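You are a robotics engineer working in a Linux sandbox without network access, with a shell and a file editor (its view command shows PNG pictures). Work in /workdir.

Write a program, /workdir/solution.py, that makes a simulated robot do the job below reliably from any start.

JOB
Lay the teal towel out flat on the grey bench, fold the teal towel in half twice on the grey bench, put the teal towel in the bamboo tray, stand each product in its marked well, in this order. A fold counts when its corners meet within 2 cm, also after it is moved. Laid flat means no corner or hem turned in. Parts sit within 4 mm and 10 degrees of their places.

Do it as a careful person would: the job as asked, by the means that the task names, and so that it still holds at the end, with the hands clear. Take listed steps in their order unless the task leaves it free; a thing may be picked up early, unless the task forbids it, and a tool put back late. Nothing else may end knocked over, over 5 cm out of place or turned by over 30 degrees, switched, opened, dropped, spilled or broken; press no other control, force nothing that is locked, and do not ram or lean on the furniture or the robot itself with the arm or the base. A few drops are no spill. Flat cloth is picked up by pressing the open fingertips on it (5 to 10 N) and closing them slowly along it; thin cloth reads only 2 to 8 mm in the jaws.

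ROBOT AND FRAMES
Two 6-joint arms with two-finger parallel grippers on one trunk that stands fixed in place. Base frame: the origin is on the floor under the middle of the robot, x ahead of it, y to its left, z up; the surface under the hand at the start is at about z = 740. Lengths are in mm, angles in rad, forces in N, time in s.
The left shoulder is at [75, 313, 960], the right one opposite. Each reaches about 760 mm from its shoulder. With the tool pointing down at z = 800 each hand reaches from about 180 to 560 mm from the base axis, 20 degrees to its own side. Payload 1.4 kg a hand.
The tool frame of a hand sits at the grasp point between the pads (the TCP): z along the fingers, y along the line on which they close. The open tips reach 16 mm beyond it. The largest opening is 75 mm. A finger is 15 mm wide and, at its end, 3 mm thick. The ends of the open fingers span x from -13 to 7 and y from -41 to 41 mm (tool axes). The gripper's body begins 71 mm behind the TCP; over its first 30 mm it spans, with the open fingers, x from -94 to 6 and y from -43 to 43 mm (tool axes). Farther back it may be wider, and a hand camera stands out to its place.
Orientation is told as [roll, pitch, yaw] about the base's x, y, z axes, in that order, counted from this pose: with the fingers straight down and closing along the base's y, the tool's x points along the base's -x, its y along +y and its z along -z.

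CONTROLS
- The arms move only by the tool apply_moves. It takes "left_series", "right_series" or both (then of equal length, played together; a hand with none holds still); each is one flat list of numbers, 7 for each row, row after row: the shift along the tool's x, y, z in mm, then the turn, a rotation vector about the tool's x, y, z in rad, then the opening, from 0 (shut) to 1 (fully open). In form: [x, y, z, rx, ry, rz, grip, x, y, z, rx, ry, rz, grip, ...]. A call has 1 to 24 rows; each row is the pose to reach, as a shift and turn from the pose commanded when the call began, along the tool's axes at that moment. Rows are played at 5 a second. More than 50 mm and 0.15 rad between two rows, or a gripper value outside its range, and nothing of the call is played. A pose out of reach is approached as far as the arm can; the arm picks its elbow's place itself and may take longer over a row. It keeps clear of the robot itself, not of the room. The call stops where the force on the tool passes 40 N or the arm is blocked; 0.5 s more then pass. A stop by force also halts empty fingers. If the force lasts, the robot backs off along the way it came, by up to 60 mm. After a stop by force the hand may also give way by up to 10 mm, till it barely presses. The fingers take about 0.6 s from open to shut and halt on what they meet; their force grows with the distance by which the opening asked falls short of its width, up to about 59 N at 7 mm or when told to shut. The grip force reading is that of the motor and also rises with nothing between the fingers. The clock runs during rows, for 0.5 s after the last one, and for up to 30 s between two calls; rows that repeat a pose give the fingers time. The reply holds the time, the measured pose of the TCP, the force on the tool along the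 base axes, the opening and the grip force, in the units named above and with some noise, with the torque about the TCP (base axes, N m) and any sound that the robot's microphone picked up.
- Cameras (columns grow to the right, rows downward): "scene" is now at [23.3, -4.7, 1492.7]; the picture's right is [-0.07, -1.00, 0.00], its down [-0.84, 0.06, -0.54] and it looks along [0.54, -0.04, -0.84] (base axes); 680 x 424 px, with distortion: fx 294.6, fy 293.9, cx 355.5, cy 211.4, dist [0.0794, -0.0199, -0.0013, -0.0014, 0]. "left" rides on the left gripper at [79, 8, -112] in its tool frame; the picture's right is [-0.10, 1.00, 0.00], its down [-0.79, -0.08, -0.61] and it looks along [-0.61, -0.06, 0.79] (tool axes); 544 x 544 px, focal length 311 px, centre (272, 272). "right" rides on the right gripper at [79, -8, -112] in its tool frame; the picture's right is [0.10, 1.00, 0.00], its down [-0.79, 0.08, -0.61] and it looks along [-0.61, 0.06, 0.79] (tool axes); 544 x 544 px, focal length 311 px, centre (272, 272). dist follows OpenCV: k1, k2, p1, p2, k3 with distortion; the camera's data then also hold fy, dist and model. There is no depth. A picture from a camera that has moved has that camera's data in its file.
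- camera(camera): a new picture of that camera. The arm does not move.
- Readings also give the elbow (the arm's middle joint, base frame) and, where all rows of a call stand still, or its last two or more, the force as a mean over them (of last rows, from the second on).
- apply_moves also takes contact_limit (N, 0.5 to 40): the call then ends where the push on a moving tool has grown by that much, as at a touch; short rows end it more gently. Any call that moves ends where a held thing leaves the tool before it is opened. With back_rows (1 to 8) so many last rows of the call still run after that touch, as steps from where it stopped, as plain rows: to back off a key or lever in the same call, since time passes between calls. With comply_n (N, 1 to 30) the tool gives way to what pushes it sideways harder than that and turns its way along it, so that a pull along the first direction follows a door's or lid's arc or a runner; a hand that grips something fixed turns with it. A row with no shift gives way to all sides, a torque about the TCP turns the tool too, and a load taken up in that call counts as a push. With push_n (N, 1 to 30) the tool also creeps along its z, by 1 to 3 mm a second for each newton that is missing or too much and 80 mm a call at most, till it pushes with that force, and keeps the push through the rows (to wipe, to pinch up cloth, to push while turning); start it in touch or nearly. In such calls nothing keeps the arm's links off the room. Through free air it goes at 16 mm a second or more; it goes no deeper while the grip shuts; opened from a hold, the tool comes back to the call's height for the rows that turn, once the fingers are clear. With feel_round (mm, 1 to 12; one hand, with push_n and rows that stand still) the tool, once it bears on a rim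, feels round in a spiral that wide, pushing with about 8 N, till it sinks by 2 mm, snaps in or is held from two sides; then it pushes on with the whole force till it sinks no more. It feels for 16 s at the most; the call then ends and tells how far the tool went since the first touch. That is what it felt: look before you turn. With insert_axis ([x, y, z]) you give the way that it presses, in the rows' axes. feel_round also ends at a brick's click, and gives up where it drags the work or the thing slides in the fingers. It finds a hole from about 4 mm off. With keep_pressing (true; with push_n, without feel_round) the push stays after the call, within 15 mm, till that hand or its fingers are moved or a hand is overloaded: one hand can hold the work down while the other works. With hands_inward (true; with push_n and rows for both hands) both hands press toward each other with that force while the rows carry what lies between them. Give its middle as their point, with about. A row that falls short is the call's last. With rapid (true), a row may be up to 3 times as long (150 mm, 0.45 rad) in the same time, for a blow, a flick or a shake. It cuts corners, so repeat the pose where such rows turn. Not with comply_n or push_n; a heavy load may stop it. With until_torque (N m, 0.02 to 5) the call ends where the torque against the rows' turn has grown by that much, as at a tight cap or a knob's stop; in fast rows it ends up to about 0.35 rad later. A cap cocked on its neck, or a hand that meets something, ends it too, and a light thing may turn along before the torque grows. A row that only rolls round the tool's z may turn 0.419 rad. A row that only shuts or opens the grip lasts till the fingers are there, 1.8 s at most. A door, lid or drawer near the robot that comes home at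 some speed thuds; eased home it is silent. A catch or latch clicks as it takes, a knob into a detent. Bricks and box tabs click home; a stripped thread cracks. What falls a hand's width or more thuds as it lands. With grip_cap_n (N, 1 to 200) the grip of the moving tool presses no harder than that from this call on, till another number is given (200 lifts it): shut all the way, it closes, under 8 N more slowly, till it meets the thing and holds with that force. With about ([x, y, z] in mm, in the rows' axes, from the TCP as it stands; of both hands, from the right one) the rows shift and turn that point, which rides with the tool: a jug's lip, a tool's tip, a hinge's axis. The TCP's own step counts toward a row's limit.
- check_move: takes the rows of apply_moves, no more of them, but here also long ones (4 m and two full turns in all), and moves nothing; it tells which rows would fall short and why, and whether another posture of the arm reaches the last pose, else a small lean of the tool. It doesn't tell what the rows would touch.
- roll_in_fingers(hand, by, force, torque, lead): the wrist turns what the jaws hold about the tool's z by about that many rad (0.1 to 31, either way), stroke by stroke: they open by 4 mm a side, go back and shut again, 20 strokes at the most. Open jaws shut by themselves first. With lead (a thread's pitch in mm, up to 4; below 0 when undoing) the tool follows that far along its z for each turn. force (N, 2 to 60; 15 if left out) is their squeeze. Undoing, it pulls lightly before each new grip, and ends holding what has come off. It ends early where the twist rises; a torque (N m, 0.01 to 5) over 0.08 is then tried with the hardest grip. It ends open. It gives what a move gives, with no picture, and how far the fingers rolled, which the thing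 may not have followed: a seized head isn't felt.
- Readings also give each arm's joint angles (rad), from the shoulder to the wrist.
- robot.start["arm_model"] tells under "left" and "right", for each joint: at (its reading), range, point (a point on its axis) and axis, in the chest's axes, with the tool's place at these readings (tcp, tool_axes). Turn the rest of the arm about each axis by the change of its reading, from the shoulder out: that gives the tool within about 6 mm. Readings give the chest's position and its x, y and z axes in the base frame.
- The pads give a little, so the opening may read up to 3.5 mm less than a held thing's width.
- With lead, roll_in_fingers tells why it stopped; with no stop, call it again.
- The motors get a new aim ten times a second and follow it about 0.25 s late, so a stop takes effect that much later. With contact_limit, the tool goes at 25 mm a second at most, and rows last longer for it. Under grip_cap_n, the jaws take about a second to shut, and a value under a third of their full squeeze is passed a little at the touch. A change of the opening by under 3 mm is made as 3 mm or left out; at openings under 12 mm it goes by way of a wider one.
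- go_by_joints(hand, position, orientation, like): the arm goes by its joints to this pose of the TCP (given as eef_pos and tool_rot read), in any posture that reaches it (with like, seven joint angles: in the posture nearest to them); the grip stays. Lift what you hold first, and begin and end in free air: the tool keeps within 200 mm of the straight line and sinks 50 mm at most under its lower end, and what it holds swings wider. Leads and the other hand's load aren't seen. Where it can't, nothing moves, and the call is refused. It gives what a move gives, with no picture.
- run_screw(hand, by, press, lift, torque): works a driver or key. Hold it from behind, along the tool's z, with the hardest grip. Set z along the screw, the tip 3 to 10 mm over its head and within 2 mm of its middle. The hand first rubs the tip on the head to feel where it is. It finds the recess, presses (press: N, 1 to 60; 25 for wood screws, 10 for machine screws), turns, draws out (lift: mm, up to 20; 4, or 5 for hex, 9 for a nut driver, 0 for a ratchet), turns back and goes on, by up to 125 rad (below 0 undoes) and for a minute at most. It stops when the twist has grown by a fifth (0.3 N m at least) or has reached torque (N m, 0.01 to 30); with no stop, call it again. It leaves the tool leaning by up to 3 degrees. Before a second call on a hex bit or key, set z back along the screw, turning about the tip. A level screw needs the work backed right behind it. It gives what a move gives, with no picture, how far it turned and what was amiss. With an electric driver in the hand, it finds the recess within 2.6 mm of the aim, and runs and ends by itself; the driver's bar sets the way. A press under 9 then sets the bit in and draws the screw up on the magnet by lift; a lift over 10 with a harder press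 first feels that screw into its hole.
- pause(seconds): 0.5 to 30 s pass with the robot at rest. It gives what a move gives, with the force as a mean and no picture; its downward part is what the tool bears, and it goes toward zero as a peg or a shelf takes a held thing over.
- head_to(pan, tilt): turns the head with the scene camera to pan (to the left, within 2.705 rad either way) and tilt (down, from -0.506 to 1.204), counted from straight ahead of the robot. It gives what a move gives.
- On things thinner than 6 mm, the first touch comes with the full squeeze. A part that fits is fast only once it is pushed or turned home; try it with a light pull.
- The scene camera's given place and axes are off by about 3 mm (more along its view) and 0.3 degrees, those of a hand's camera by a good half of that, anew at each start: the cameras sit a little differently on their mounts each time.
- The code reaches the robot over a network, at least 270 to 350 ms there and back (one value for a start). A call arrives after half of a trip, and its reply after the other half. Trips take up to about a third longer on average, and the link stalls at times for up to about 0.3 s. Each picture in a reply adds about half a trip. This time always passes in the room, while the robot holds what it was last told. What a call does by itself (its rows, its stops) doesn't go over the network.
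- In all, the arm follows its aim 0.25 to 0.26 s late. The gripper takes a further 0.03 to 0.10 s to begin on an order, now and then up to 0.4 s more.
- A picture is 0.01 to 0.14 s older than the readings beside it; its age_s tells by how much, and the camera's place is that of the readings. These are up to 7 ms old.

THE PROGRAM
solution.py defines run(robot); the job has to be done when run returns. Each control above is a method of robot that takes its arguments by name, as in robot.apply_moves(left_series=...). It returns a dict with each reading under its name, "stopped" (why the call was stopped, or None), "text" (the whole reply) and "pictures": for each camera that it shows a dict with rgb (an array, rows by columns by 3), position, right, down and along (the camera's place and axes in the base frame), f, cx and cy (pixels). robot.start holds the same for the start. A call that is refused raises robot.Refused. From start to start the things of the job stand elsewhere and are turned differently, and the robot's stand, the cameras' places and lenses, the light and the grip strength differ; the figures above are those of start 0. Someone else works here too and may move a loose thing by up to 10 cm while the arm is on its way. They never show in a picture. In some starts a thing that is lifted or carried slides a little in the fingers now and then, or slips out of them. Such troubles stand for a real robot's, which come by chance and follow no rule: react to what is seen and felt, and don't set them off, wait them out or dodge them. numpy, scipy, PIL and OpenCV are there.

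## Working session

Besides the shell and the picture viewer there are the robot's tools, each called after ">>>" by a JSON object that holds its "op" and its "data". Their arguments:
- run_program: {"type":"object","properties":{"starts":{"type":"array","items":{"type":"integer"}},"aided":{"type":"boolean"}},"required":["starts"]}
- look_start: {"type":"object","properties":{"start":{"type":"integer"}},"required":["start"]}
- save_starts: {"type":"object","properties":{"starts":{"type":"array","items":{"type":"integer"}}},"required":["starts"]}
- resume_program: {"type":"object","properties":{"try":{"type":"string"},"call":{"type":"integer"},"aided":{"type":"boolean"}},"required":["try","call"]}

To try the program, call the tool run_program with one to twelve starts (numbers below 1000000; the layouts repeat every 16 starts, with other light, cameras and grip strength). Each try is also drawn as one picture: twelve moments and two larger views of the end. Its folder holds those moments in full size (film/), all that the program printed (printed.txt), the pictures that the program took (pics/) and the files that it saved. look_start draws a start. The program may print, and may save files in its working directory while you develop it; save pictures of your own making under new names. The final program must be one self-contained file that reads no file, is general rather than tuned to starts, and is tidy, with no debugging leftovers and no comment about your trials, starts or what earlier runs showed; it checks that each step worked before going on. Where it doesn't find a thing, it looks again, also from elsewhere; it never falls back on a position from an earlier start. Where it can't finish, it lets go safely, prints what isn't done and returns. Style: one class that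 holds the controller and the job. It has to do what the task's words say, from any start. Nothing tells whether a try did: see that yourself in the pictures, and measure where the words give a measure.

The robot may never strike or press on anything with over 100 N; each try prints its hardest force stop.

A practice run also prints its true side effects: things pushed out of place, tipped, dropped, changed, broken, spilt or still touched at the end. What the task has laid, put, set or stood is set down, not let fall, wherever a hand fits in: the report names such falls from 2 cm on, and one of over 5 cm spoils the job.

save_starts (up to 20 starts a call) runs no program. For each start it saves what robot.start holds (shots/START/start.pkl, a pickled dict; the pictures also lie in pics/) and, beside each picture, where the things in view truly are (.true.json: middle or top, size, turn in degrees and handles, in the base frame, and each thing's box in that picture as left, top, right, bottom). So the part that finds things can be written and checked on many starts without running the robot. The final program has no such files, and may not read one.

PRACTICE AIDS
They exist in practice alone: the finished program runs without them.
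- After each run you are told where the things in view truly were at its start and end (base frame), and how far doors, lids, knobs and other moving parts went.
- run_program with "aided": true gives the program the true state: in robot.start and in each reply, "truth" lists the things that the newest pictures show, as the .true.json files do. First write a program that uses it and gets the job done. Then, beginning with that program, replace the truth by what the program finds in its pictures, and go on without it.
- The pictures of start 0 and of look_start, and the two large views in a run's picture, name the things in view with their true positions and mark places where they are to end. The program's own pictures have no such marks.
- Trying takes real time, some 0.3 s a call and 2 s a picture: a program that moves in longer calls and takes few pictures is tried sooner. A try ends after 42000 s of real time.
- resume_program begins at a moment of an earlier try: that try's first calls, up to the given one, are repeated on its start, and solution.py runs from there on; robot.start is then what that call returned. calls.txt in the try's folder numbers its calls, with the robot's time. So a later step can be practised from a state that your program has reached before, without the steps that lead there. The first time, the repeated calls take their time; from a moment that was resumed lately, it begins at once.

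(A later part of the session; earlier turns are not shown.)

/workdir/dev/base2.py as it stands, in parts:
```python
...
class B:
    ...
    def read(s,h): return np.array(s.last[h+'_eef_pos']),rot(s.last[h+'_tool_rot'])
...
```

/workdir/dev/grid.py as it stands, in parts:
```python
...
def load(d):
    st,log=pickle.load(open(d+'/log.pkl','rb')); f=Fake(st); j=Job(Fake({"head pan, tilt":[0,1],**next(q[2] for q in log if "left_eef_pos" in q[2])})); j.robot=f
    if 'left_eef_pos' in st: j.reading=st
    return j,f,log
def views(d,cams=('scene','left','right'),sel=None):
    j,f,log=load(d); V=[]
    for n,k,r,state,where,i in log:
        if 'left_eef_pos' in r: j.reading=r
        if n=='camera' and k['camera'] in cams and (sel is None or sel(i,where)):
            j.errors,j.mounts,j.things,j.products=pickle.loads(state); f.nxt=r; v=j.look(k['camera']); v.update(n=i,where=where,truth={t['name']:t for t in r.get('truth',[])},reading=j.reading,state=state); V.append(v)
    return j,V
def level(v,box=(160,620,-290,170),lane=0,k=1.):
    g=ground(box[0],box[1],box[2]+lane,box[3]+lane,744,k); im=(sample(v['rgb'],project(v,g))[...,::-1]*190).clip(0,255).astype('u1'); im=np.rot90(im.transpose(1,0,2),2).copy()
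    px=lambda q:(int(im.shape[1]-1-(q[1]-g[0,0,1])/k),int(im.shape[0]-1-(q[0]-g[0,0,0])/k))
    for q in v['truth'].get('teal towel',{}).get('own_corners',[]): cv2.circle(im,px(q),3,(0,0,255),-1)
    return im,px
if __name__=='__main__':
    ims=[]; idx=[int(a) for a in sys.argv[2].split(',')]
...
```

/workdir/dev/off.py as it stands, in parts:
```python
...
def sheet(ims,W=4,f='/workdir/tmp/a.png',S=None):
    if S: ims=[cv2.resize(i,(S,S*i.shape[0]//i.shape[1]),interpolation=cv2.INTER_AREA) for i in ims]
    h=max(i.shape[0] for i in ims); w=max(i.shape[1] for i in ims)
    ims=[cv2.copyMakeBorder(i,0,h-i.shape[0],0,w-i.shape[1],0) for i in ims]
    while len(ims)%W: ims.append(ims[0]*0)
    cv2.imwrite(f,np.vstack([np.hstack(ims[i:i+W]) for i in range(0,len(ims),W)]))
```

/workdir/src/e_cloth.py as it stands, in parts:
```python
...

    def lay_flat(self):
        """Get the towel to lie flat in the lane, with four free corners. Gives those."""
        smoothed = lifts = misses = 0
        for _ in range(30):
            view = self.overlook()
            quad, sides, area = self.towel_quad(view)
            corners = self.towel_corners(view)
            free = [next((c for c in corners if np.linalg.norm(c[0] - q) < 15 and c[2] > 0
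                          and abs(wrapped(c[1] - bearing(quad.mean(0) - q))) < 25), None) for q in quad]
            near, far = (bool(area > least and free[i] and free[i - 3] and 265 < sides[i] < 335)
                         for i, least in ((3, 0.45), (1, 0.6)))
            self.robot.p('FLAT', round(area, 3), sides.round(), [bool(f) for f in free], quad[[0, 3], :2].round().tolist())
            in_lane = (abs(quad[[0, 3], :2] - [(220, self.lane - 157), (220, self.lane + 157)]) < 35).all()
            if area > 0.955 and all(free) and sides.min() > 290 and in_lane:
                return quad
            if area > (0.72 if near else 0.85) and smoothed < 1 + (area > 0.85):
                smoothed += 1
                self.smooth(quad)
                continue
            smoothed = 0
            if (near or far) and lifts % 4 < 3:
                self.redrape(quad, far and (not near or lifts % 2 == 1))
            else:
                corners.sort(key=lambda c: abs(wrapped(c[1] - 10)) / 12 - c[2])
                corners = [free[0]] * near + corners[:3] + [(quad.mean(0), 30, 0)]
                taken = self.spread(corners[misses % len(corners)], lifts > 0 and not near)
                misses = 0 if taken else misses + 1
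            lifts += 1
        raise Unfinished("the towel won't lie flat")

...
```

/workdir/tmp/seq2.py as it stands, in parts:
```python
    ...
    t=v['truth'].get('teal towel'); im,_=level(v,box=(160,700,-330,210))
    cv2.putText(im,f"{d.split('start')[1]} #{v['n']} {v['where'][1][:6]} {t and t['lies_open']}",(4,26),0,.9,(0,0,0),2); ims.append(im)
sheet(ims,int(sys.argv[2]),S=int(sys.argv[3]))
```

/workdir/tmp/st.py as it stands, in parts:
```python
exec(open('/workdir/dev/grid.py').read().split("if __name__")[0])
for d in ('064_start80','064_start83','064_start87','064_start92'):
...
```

```bash
cd /workdir && ls -ld --time-style=full-iso runs/066_start68 runs/067_start96 runs/067_start109 runs/067_start109/solution.py solution.py | cut -c30-; for d in $(ls -d runs/0[3-6]* | sed 's/_start.*//' | uniq); do f=$(ls -d ${d}_* | head -1); if grep -q "def put_in_tray" $f/solution.py 2>/dev/null && grep -q -i "tray" $f/printed.txt; then echo "$d n=$(ls -d ${d}_* | wc -l) $(grep -h '^PINCHES' $f/solution.py | cut -c1-120)"; grep -A1 "def put_in_tray" $f/solution.py | tail -1 | cut -c1-150;  cat ${d}_*/printed.txt | grep -o -i "[a-z0-9]* \[\[[-0-9, ]*\],\[[-0-9, ]*\],\[[-0-9, ]*\]\] [0-9]* | tray [^|]*" | sed 's/\[\[.*\]\] \([0-9]*\) | tray/\1 >/' | tr '\n' ';' | cut -c1-600; echo; fi; done
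```

```text
96 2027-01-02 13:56:16.136972269 +0000 runs/066_start68
96 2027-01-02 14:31:06.849060451 +0000 runs/067_start109
38 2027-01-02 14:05:50.243703521 +0000 runs/067_start109/solution.py
96 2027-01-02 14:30:12.425058156 +0000 runs/067_start96
38 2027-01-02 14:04:40.540550405 +0000 solution.py
runs/032 n=1 PINCHES = {1: (25, 15, 42, 0), 2: (16, 32, 46, 10), 4: (20, 28, 58, 15)}
        along, across = unit(quad[3] - quad[0]), unit(quad[1] - quad[0])

runs/033 n=1 PINCHES = {1: (25, 15, 42, 0), 2: (16, 32, 46, 10), 4: (20, 28, 58, 15)}
        along, across = unit(quad[3] - quad[0]), unit(quad[1] - quad[0])

runs/034 n=1 PINCHES = {1: (25, 15, 42, 0), 2: (16, 32, 46, 10), 4: (20, 28, 58, 15)}
        along, across = unit(quad[3] - quad[0]), unit(quad[1] - quad[0])

runs/037 n=6 PINCHES = {1: (19, 16, 42, 5), 2: (16, 32, 46, 10), 4: (20, 42, 60, 15)}
        """Take the stack by its loose edge, near the corners, and draw it over the rim into the tray."""

runs/040 n=6 PINCHES = {1: (19, 16, 42, 5), 2: (15, 17, 52, 10), 4: (20, 42, 60, 15)}
        """Take the stack by its loose edge, near the corners, and draw it over the rim into the tray."""

runs/042 n=8 PINCHES = {1: (19, 16, 42, 5, 0), 2: (15, 17, 52, 10, 35), 4: (20, 42, 60, 15, 0)}
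        """Take the stack by its loose edge, near the corners, and draw it over the rim into the tray."""

runs/046 n=7 PINCHES = {1: (19, 16, 42, 5, 0, 0), 2: (13, 17, 54, 8, 14, 35), 4: (18, 76, 66, 14, 22, 0)}
        """Take the stack by the middle of its crease, which faces the tray, and draw it over the rim."""

runs/061 n=12 PINCHES = {1: (19, 16, 42, 5, 0, 0), 2: (13, 17, 54, 8, 14, 35), 4: (18, 76, 66, 14, 22, 0)}
        """Take the stack by the middle of its crease, which faces the tray, and draw it over the rim."""
stroked 23 > [[19,-13],[13,-13],[11,-21]] 23 ;stroked 37 > [[23,-19],[19,-25],[-2,-25]] 31 ;stroked 26 > [[25,-29],[15,-29],[9,-41]] 42 ;stroked 30 > [[27,-22],[23,-32],[26,-35]] 43 ;stroked 41 > [[20,-44],[7,-17],[14,-26]] 48 ;stroked 41 > [[23,-32],[21,-33],[22,-49]] 53 ;stroked 22 > [[9,-20],[-2,-38],[-14,-28]] 37 ;stroked 145 > [[27,-7],[60,-54],[32,-66]] 80 ;stroked 18 > [[15,-21],[7,-22],[8,-29]] 29 ;stroked 33 > [[24,-25],[7,-23],[8,-40]] 41 ;

runs/062 n=12 PINCHES = {1: (19, 16, 42, 5, 0, 0), 2: (13, 17, 54, 8, 14, 35), 4: (18, 76, 66, 14, 22, 0)}
        """Take the stack by the middle of its first crease, which faces the tray, and draw it over the rim."""
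stroked 20 > [[10,-4],[15,1],[-5,12]] 23 ;stroked 22 > [[6,-23],[9,-19],[-12,-7]] 24 ;stroked 28 > [[1,-1],[2,0],[-26,20]] 34 ;stroked 23 > [[7,-6],[8,-5],[-14,8]] 24 ;stroked 13 > [[6,1],[11,2],[-8,10]] 21 ;stroked 14 > [[6,-7],[6,-3],[-9,1]] 17 ;stroked 228 > [[2,-10],[-3,-3],[-182,-123]] 220 ;stroked 13 > [[4,-10],[12,-14],[-1,-8]] 18 ;stroked 28 > [[5,-19],[7,-16],[-13,2]] 27 ;stroked 15 > [[6,0],[13,-1],[-5,7]] 20 ;stroked 135 > [[11,2],[-77,-97],[-36,3]] 132 ;
```

```bash
cd /workdir && cat > tmp/tr2.py <<'EOF'
import sys,pickle,glob,numpy as np
np.set_printoptions(suppress=True,linewidth=220)
def fmt(x): return str(np.round(x).astype(int).tolist()).replace(' ','')
for run in sys.argv[1:]:
  for d in sorted(glob.glob(f'/workdir/runs/{run}*')):
    st,log=pickle.load(open(d+'/log.pkl','rb')); last=None; c0=None; gaps=[]; 
    for n,k,r,state,where,i in log:
        t={t['name']:t for t in r.get('truth',[])}.get('teal towel')
        if not t: continue
        c=np.array(t['own_corners'])
        if 'put_in_tray' in where and c0 is None: o=np.argsort(last[:,2]); c0=last[o]; gaps=[]
        if c0 is not None and where[:2]==['pinch','take_edge']: gaps.append(r['right_finger_gap'])
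        if c0 is not None and n=='camera' and k['camera']=='scene':
            c1=c[o]; m0,m1=np.array(lastc),np.array(t['centre'])
            def rel(c,m):
                a=np.arctan2(*(c.mean(0)-m)[1::-1])-np.radians(135); F=np.array([[-np.cos(a),-np.sin(a)],[-np.sin(a),np.cos(a)]]).T
                return (c[1:,:2]-c[0,:2])@F
            print(d[-11:],gaps,fmt(rel(c0,m0)),'->',fmt(rel(c1,m1)),'change',fmt(rel(c1,m1)-rel(c0,m0))); c0=None
        last=c
        if c0 is None: lastc=t['centre']
EOF
python3 tmp/tr2.py 062 063 067; sed -n '/def put_in_tray/,/^    def /p' runs/062_start16/solution.py | head -24; for r in 037 040 042; do cat runs/${r}_*/printed.txt | cut -c1-260 | head -8; done
```

```text
062_start16 [13.6] [[9,-3],[13,-1],[-7,2]] -> [[10,-4],[15,1],[-5,12]] change [[1,-1],[2,2],[2,11]]
062_start17 [8.6] [[8,-2],[10,2],[-11,9]] -> [[8,-23],[11,-18],[-11,-8]] change [[0,-21],[1,-21],[1,-17]]
062_start18 [9.8] [[1,-1],[2,-3],[-21,14]] -> [[1,-1],[2,0],[-25,20]] change [[0,0],[0,3],[-4,6]]
062_start20 [8.6] [[8,-3],[8,-4],[-13,7]] -> [[7,-6],[8,-5],[-14,8]] change [[-1,-4],[0,-1],[0,0]]
062_start21 [11.3] [[5,3],[10,3],[-3,8]] -> [[6,1],[11,2],[-8,10]] change [[1,-2],[1,-1],[-5,3]]
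062_start22 [9.7] [[8,1],[6,5],[-5,8]] -> [[6,-7],[5,-3],[-9,1]] change [[-2,-9],[0,-9],[-4,-6]]
062_start25 [11.0] [[7,-3],[1,1],[-187,-123]] -> [[2,-10],[-3,-3],[-177,-130]] change [[-5,-7],[-4,-4],[10,-8]]
062_start27 [9.0] [[4,2],[10,-3],[-2,2]] -> [[4,-9],[13,-13],[-1,-8]] change [[1,-11],[3,-10],[1,-10]]
062_start29 [9.3] [[4,-7],[4,-1],[-17,11]] -> [[6,-19],[8,-16],[-13,2]] change [[1,-11],[4,-15],[4,-9]]
062_start30 [14.1] [[6,1],[12,-4],[-2,2]] -> [[6,0],[13,-1],[-5,7]] change [[0,-1],[1,2],[-3,5]]
062_start31 [8.5] [[10,8],[-72,-99],[-22,11]] -> [[11,2],[-73,-100],[-36,1]] change [[0,-5],[-1,0],[-14,-10]]
063_start65 [15.6] [[11,-2],[-1,-3],[-7,-8]] -> [[11,-1],[2,0],[-5,-1]] change [[0,0],[3,2],[2,7]]
063_start65 [10.8] [[10,-2],[16,-10],[9,-16]] -> [[12,-3],[20,-10],[9,-13]] change [[2,-1],[3,1],[0,3]]
063_start66 [8.3] [[6,-13],[-10,6],[-19,9]] -> [[8,-32],[-3,-17],[-14,-13]] change [[2,-19],[7,-23],[6,-23]]
063_start66 [13.6] [[3,-1],[4,-7],[-14,-7]] -> [[10,-11],[10,-10],[-12,-4]] change [[7,-10],[6,-3],[1,3]]
063_start67 [8.7] [[11,-7],[2,0],[-3,-3]] -> [[15,-20],[6,-13],[-1,-13]] change [[3,-14],[4,-13],[2,-10]]
063_start68 [8.8] [[7,-8],[-6,-2],[-9,-2]] -> [[11,-25],[1,-22],[-6,-20]] change [[4,-17],[7,-20],[2,-18]]
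063_start70 [8.8] [[9,-3],[8,-9],[-8,0]] -> [[13,-22],[16,-27],[-2,-17]] change [[4,-19],[8,-17],[6,-17]]
063_start70 [12.6] [[-32,2],[-25,0],[-26,12]] -> [[-49,34],[-28,-1],[-22,8]] change [[-17,32],[-3,-1],[3,-4]]
063_start72 [13.6] [[13,-3],[2,-8],[-1,-13]] -> [[13,-4],[7,-9],[-1,-11]] change [[0,0],[5,-1],[0,2]]
063_start74 [8.8] [[3,-6],[-1,-3],[-8,1]] -> [[7,-22],[5,-18],[-7,-12]] change [[4,-16],[6,-15],[1,-12]]
063_start76 [8.3] [[9,-2],[15,-12],[6,-14]] -> [[11,-13],[19,-19],[5,-17]] change [[2,-12],[3,-8],[-1,-2]]
063_start77 [8.9] [[7,-9],[-3,3],[-12,1]] -> [[12,-17],[6,-13],[-4,-11]] change [[5,-9],[9,-16],[8,-13]]
063_start79 [9.0] [[6,3],[6,2],[-5,1]] -> [[11,-12],[13,-11],[-1,-5]] change [[6,-14],[7,-13],[5,-7]]
67_start103 [10.2] [[-2,17],[5,10],[-9,11]] -> [[1,5],[8,-4],[-14,-1]] change [[3,-12],[3,-14],[-5,-12]]
067_start98 [8.8] [[8,-1],[0,6],[-11,5]] -> [[13,-20],[10,-16],[-2,-15]] change [[5,-19],[9,-22],[9,-21]]
    def put_in_tray(self, quad):
        """Take the stack by the middle of its first crease, which faces the tray, and draw it over the rim."""
        along, across = unit(quad[3] - quad[0]), unit(quad[1] - quad[0])
        holding = self.take_edge({"right": (quad[0], along, across)}, 4)
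        if holding is None:
            self.let_go(["right"])
            return False
        tray = self.things["tray"]
        yaw = (tray[2] + 45) % 90 - 45

        def station(back, z, lean=0):
            return {"right": (at_height(tray, z) + back * heading(yaw + 90) + (holding["right"][0] - 78) * heading(yaw),
                              leaning(facing(yaw), yaw + 90, lean))}

        held = self.drape([{"right": (at_height(self.tips("right"), 790), facing(bearing(across)))},
                           station(110, 815), station(-25, 805), station(-45, 765, 20)], step=12)
        self.let_go(["right"], 55)
        return held

    # -------------------------------------------------------------- planning for the products

    def seat(self, name):
spread 0.96 0.94 | smooth 0.99 0.97 | f1 [[1,-3,10],[4,-3,9]] [147, 313, 154, 310] | f2 [[0,0,0],[0,-3,7],[16,-18,13],[-38,232,-5],255,256] [131, 156, 189, 255] | tray [[0,0,0],[-8,-14,4],[-1,-33,8],[63,207,5],248,248] [110, 197, 112, 247] | spread 0.96 0.95 |
smooth 0.99 1.0 99 | f1 [[11,11,15],[9,-1,14]] [153,319,155,309] | turned [[-10,10,11],[2,10,13]] [312,150,314,154] | f2 [[-2,8,10],[41,14,26],[50,12,32],52] [133,157,114,154] | tray [[-13,-3,4],[28,6,19],[38,2,26],51] [162,162,164,155] | smooth 0.98 0.98 102 
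f1 [[310,-49,-4],[308,-62,0]] [305,298,308,309] | smooth 0.97 0.98 77 | f1 [[6,9,9],[8,-1,21]] [151,317,153,309] | turned [[-9,7,9],[1,6,17]] [311,149,311,153] | f2 [[-7,5,13],[27,9,33],[48,4,34],55] [134,156,123,152] | tray [[-13,1,17],[16,6,28],[35,7,37],48]
smooth 0.98 0.98 110 | f1 [[-7,7,18],[-17,3,15]] [152,317,158,311] | turned [[-6,-7,18],[-4,-19,13]] [312,150,314,157] | f2 [[-3,-18,0],[-37,-16,0],[-9,6,19],40] [186,147,132,155] | tray [[-3,-18,0],[-37,-16,0],[-9,6,19],40] [186,147,132,155] | smooth 1.0 0.99
```

```bash
cd /workdir && cat > tmp/seq4.py <<'EOF'
import sys
exec(open('/workdir/dev/grid.py').read().split("if __name__")[0])
ims=[]
for d,a,b in [x.split(':') for x in sys.argv[1].split(',')]:
  j,V=views('/workdir/runs/'+d,('scene',),lambda i,w:('lay_flat' in w or 'spread' in w) and int(a)<=i<=int(b))
  for v in V:
    t=v['truth'].get('teal towel'); im,_=level(v,box=(160,700,-380,200))
    cv2.putText(im,f"{d.split('start')[1]} #{v['n']} {v['where'][1][:6]} {t and t['lies_open']}",(4,30),0,1.1,(0,0,0),2); ims.append(im)
sheet(ims,int(sys.argv[2]),S=int(sys.argv[3]))
EOF
python3 tmp/seq4.py 067_start105:0:999,067_start99:100:999 8 240; grep -E "FLAT|>>|take_corner" runs/067_start105/out.txt | grep -E "FLAT|>>|rise" | cut -c1-140 | sed 's/err.*//' | head -24
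```

```text
FLAT 0.337 [144. 154. 203. 141.] [False, False, False, False] [[403.0, -145.0], [281.0, -74.0]]
20 43.3 carry/rise/take_corner r tips [294.9 -63.  783.5] 
28 66.9 carry/rise/take_corner l tips [269.2 -48.8 792.4] 
     >> ['stopped in row 10 (left hand): the held thing left the tool; the commanded pose is now the measured one']
FLAT 0.426 [209. 177. 138. 303.] [False, True, False, True] [[247.0, -251.0], [459.0, -35.0]]
40 104.8 carry/rise/take_corner r tips [463.5 -47.9 785.7] 
49 138.1 carry/rise/take_corner l tips [ 385.8 -100.1  788.7] 
FLAT 0.482 [390.  71. 234. 255.] [False, True, False, True] [[216.0, -284.0], [241.0, -30.0]]
61 191.3 carry/rise/take_corner r tips [467.8  41.2 794.7] 
FLAT 0.275 [ 63. 231. 113. 267.] [True, False, False, False] [[294.0, -300.0], [433.0, -72.0]]
75 223.1 carry/rise/take_corner r tips [ 310.8 -283.4  785.4] 
84 257.1 carry/rise/take_corner l tips [397.8 -82.7 789.1] 
FLAT 0.356 [229. 206. 123. 283.] [True, False, True, False] [[277.0, -273.0], [229.0, 5.0]]
96 300.6 carry/rise/take_corner r tips [323.5  58.8 785.1] 
105 330.1 carry/rise/take_corner l tips [358.9 -62.2 788.2] 
111 343.2 carry/rise/take_corner l tips [361.9 -57.7 789.9] 
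     >> ['stopped in row 1 (right hand): the force on the tool passed its limit at 40 N (the readings are from after the stop); the commande
FLAT 0.406 [131. 182. 218. 299.] [False, False, False, True] [[301.0, -268.0], [235.0, 24.0]]
123 382.2 carry/rise/take_corner r tips [235.6  33.5 784.9] 
FLAT 0.345 [ 67. 284. 140. 257.] [True, False, True, False] [[280.0, -296.0], [416.0, -78.0]]
137 420.4 carry/rise/take_corner r tips [ 287.1 -303.9  785. ] 
146 454.3 carry/rise/take_corner l tips [ 369.  -103.7  783.2] 
FLAT 0.711 [239. 273. 268. 242.] [False, False, True, True] [[266.0, -229.0], [239.0, 12.0]]
158 486.7 carry/rise/take_corner r tips [240.8  21.  785.1] 
```

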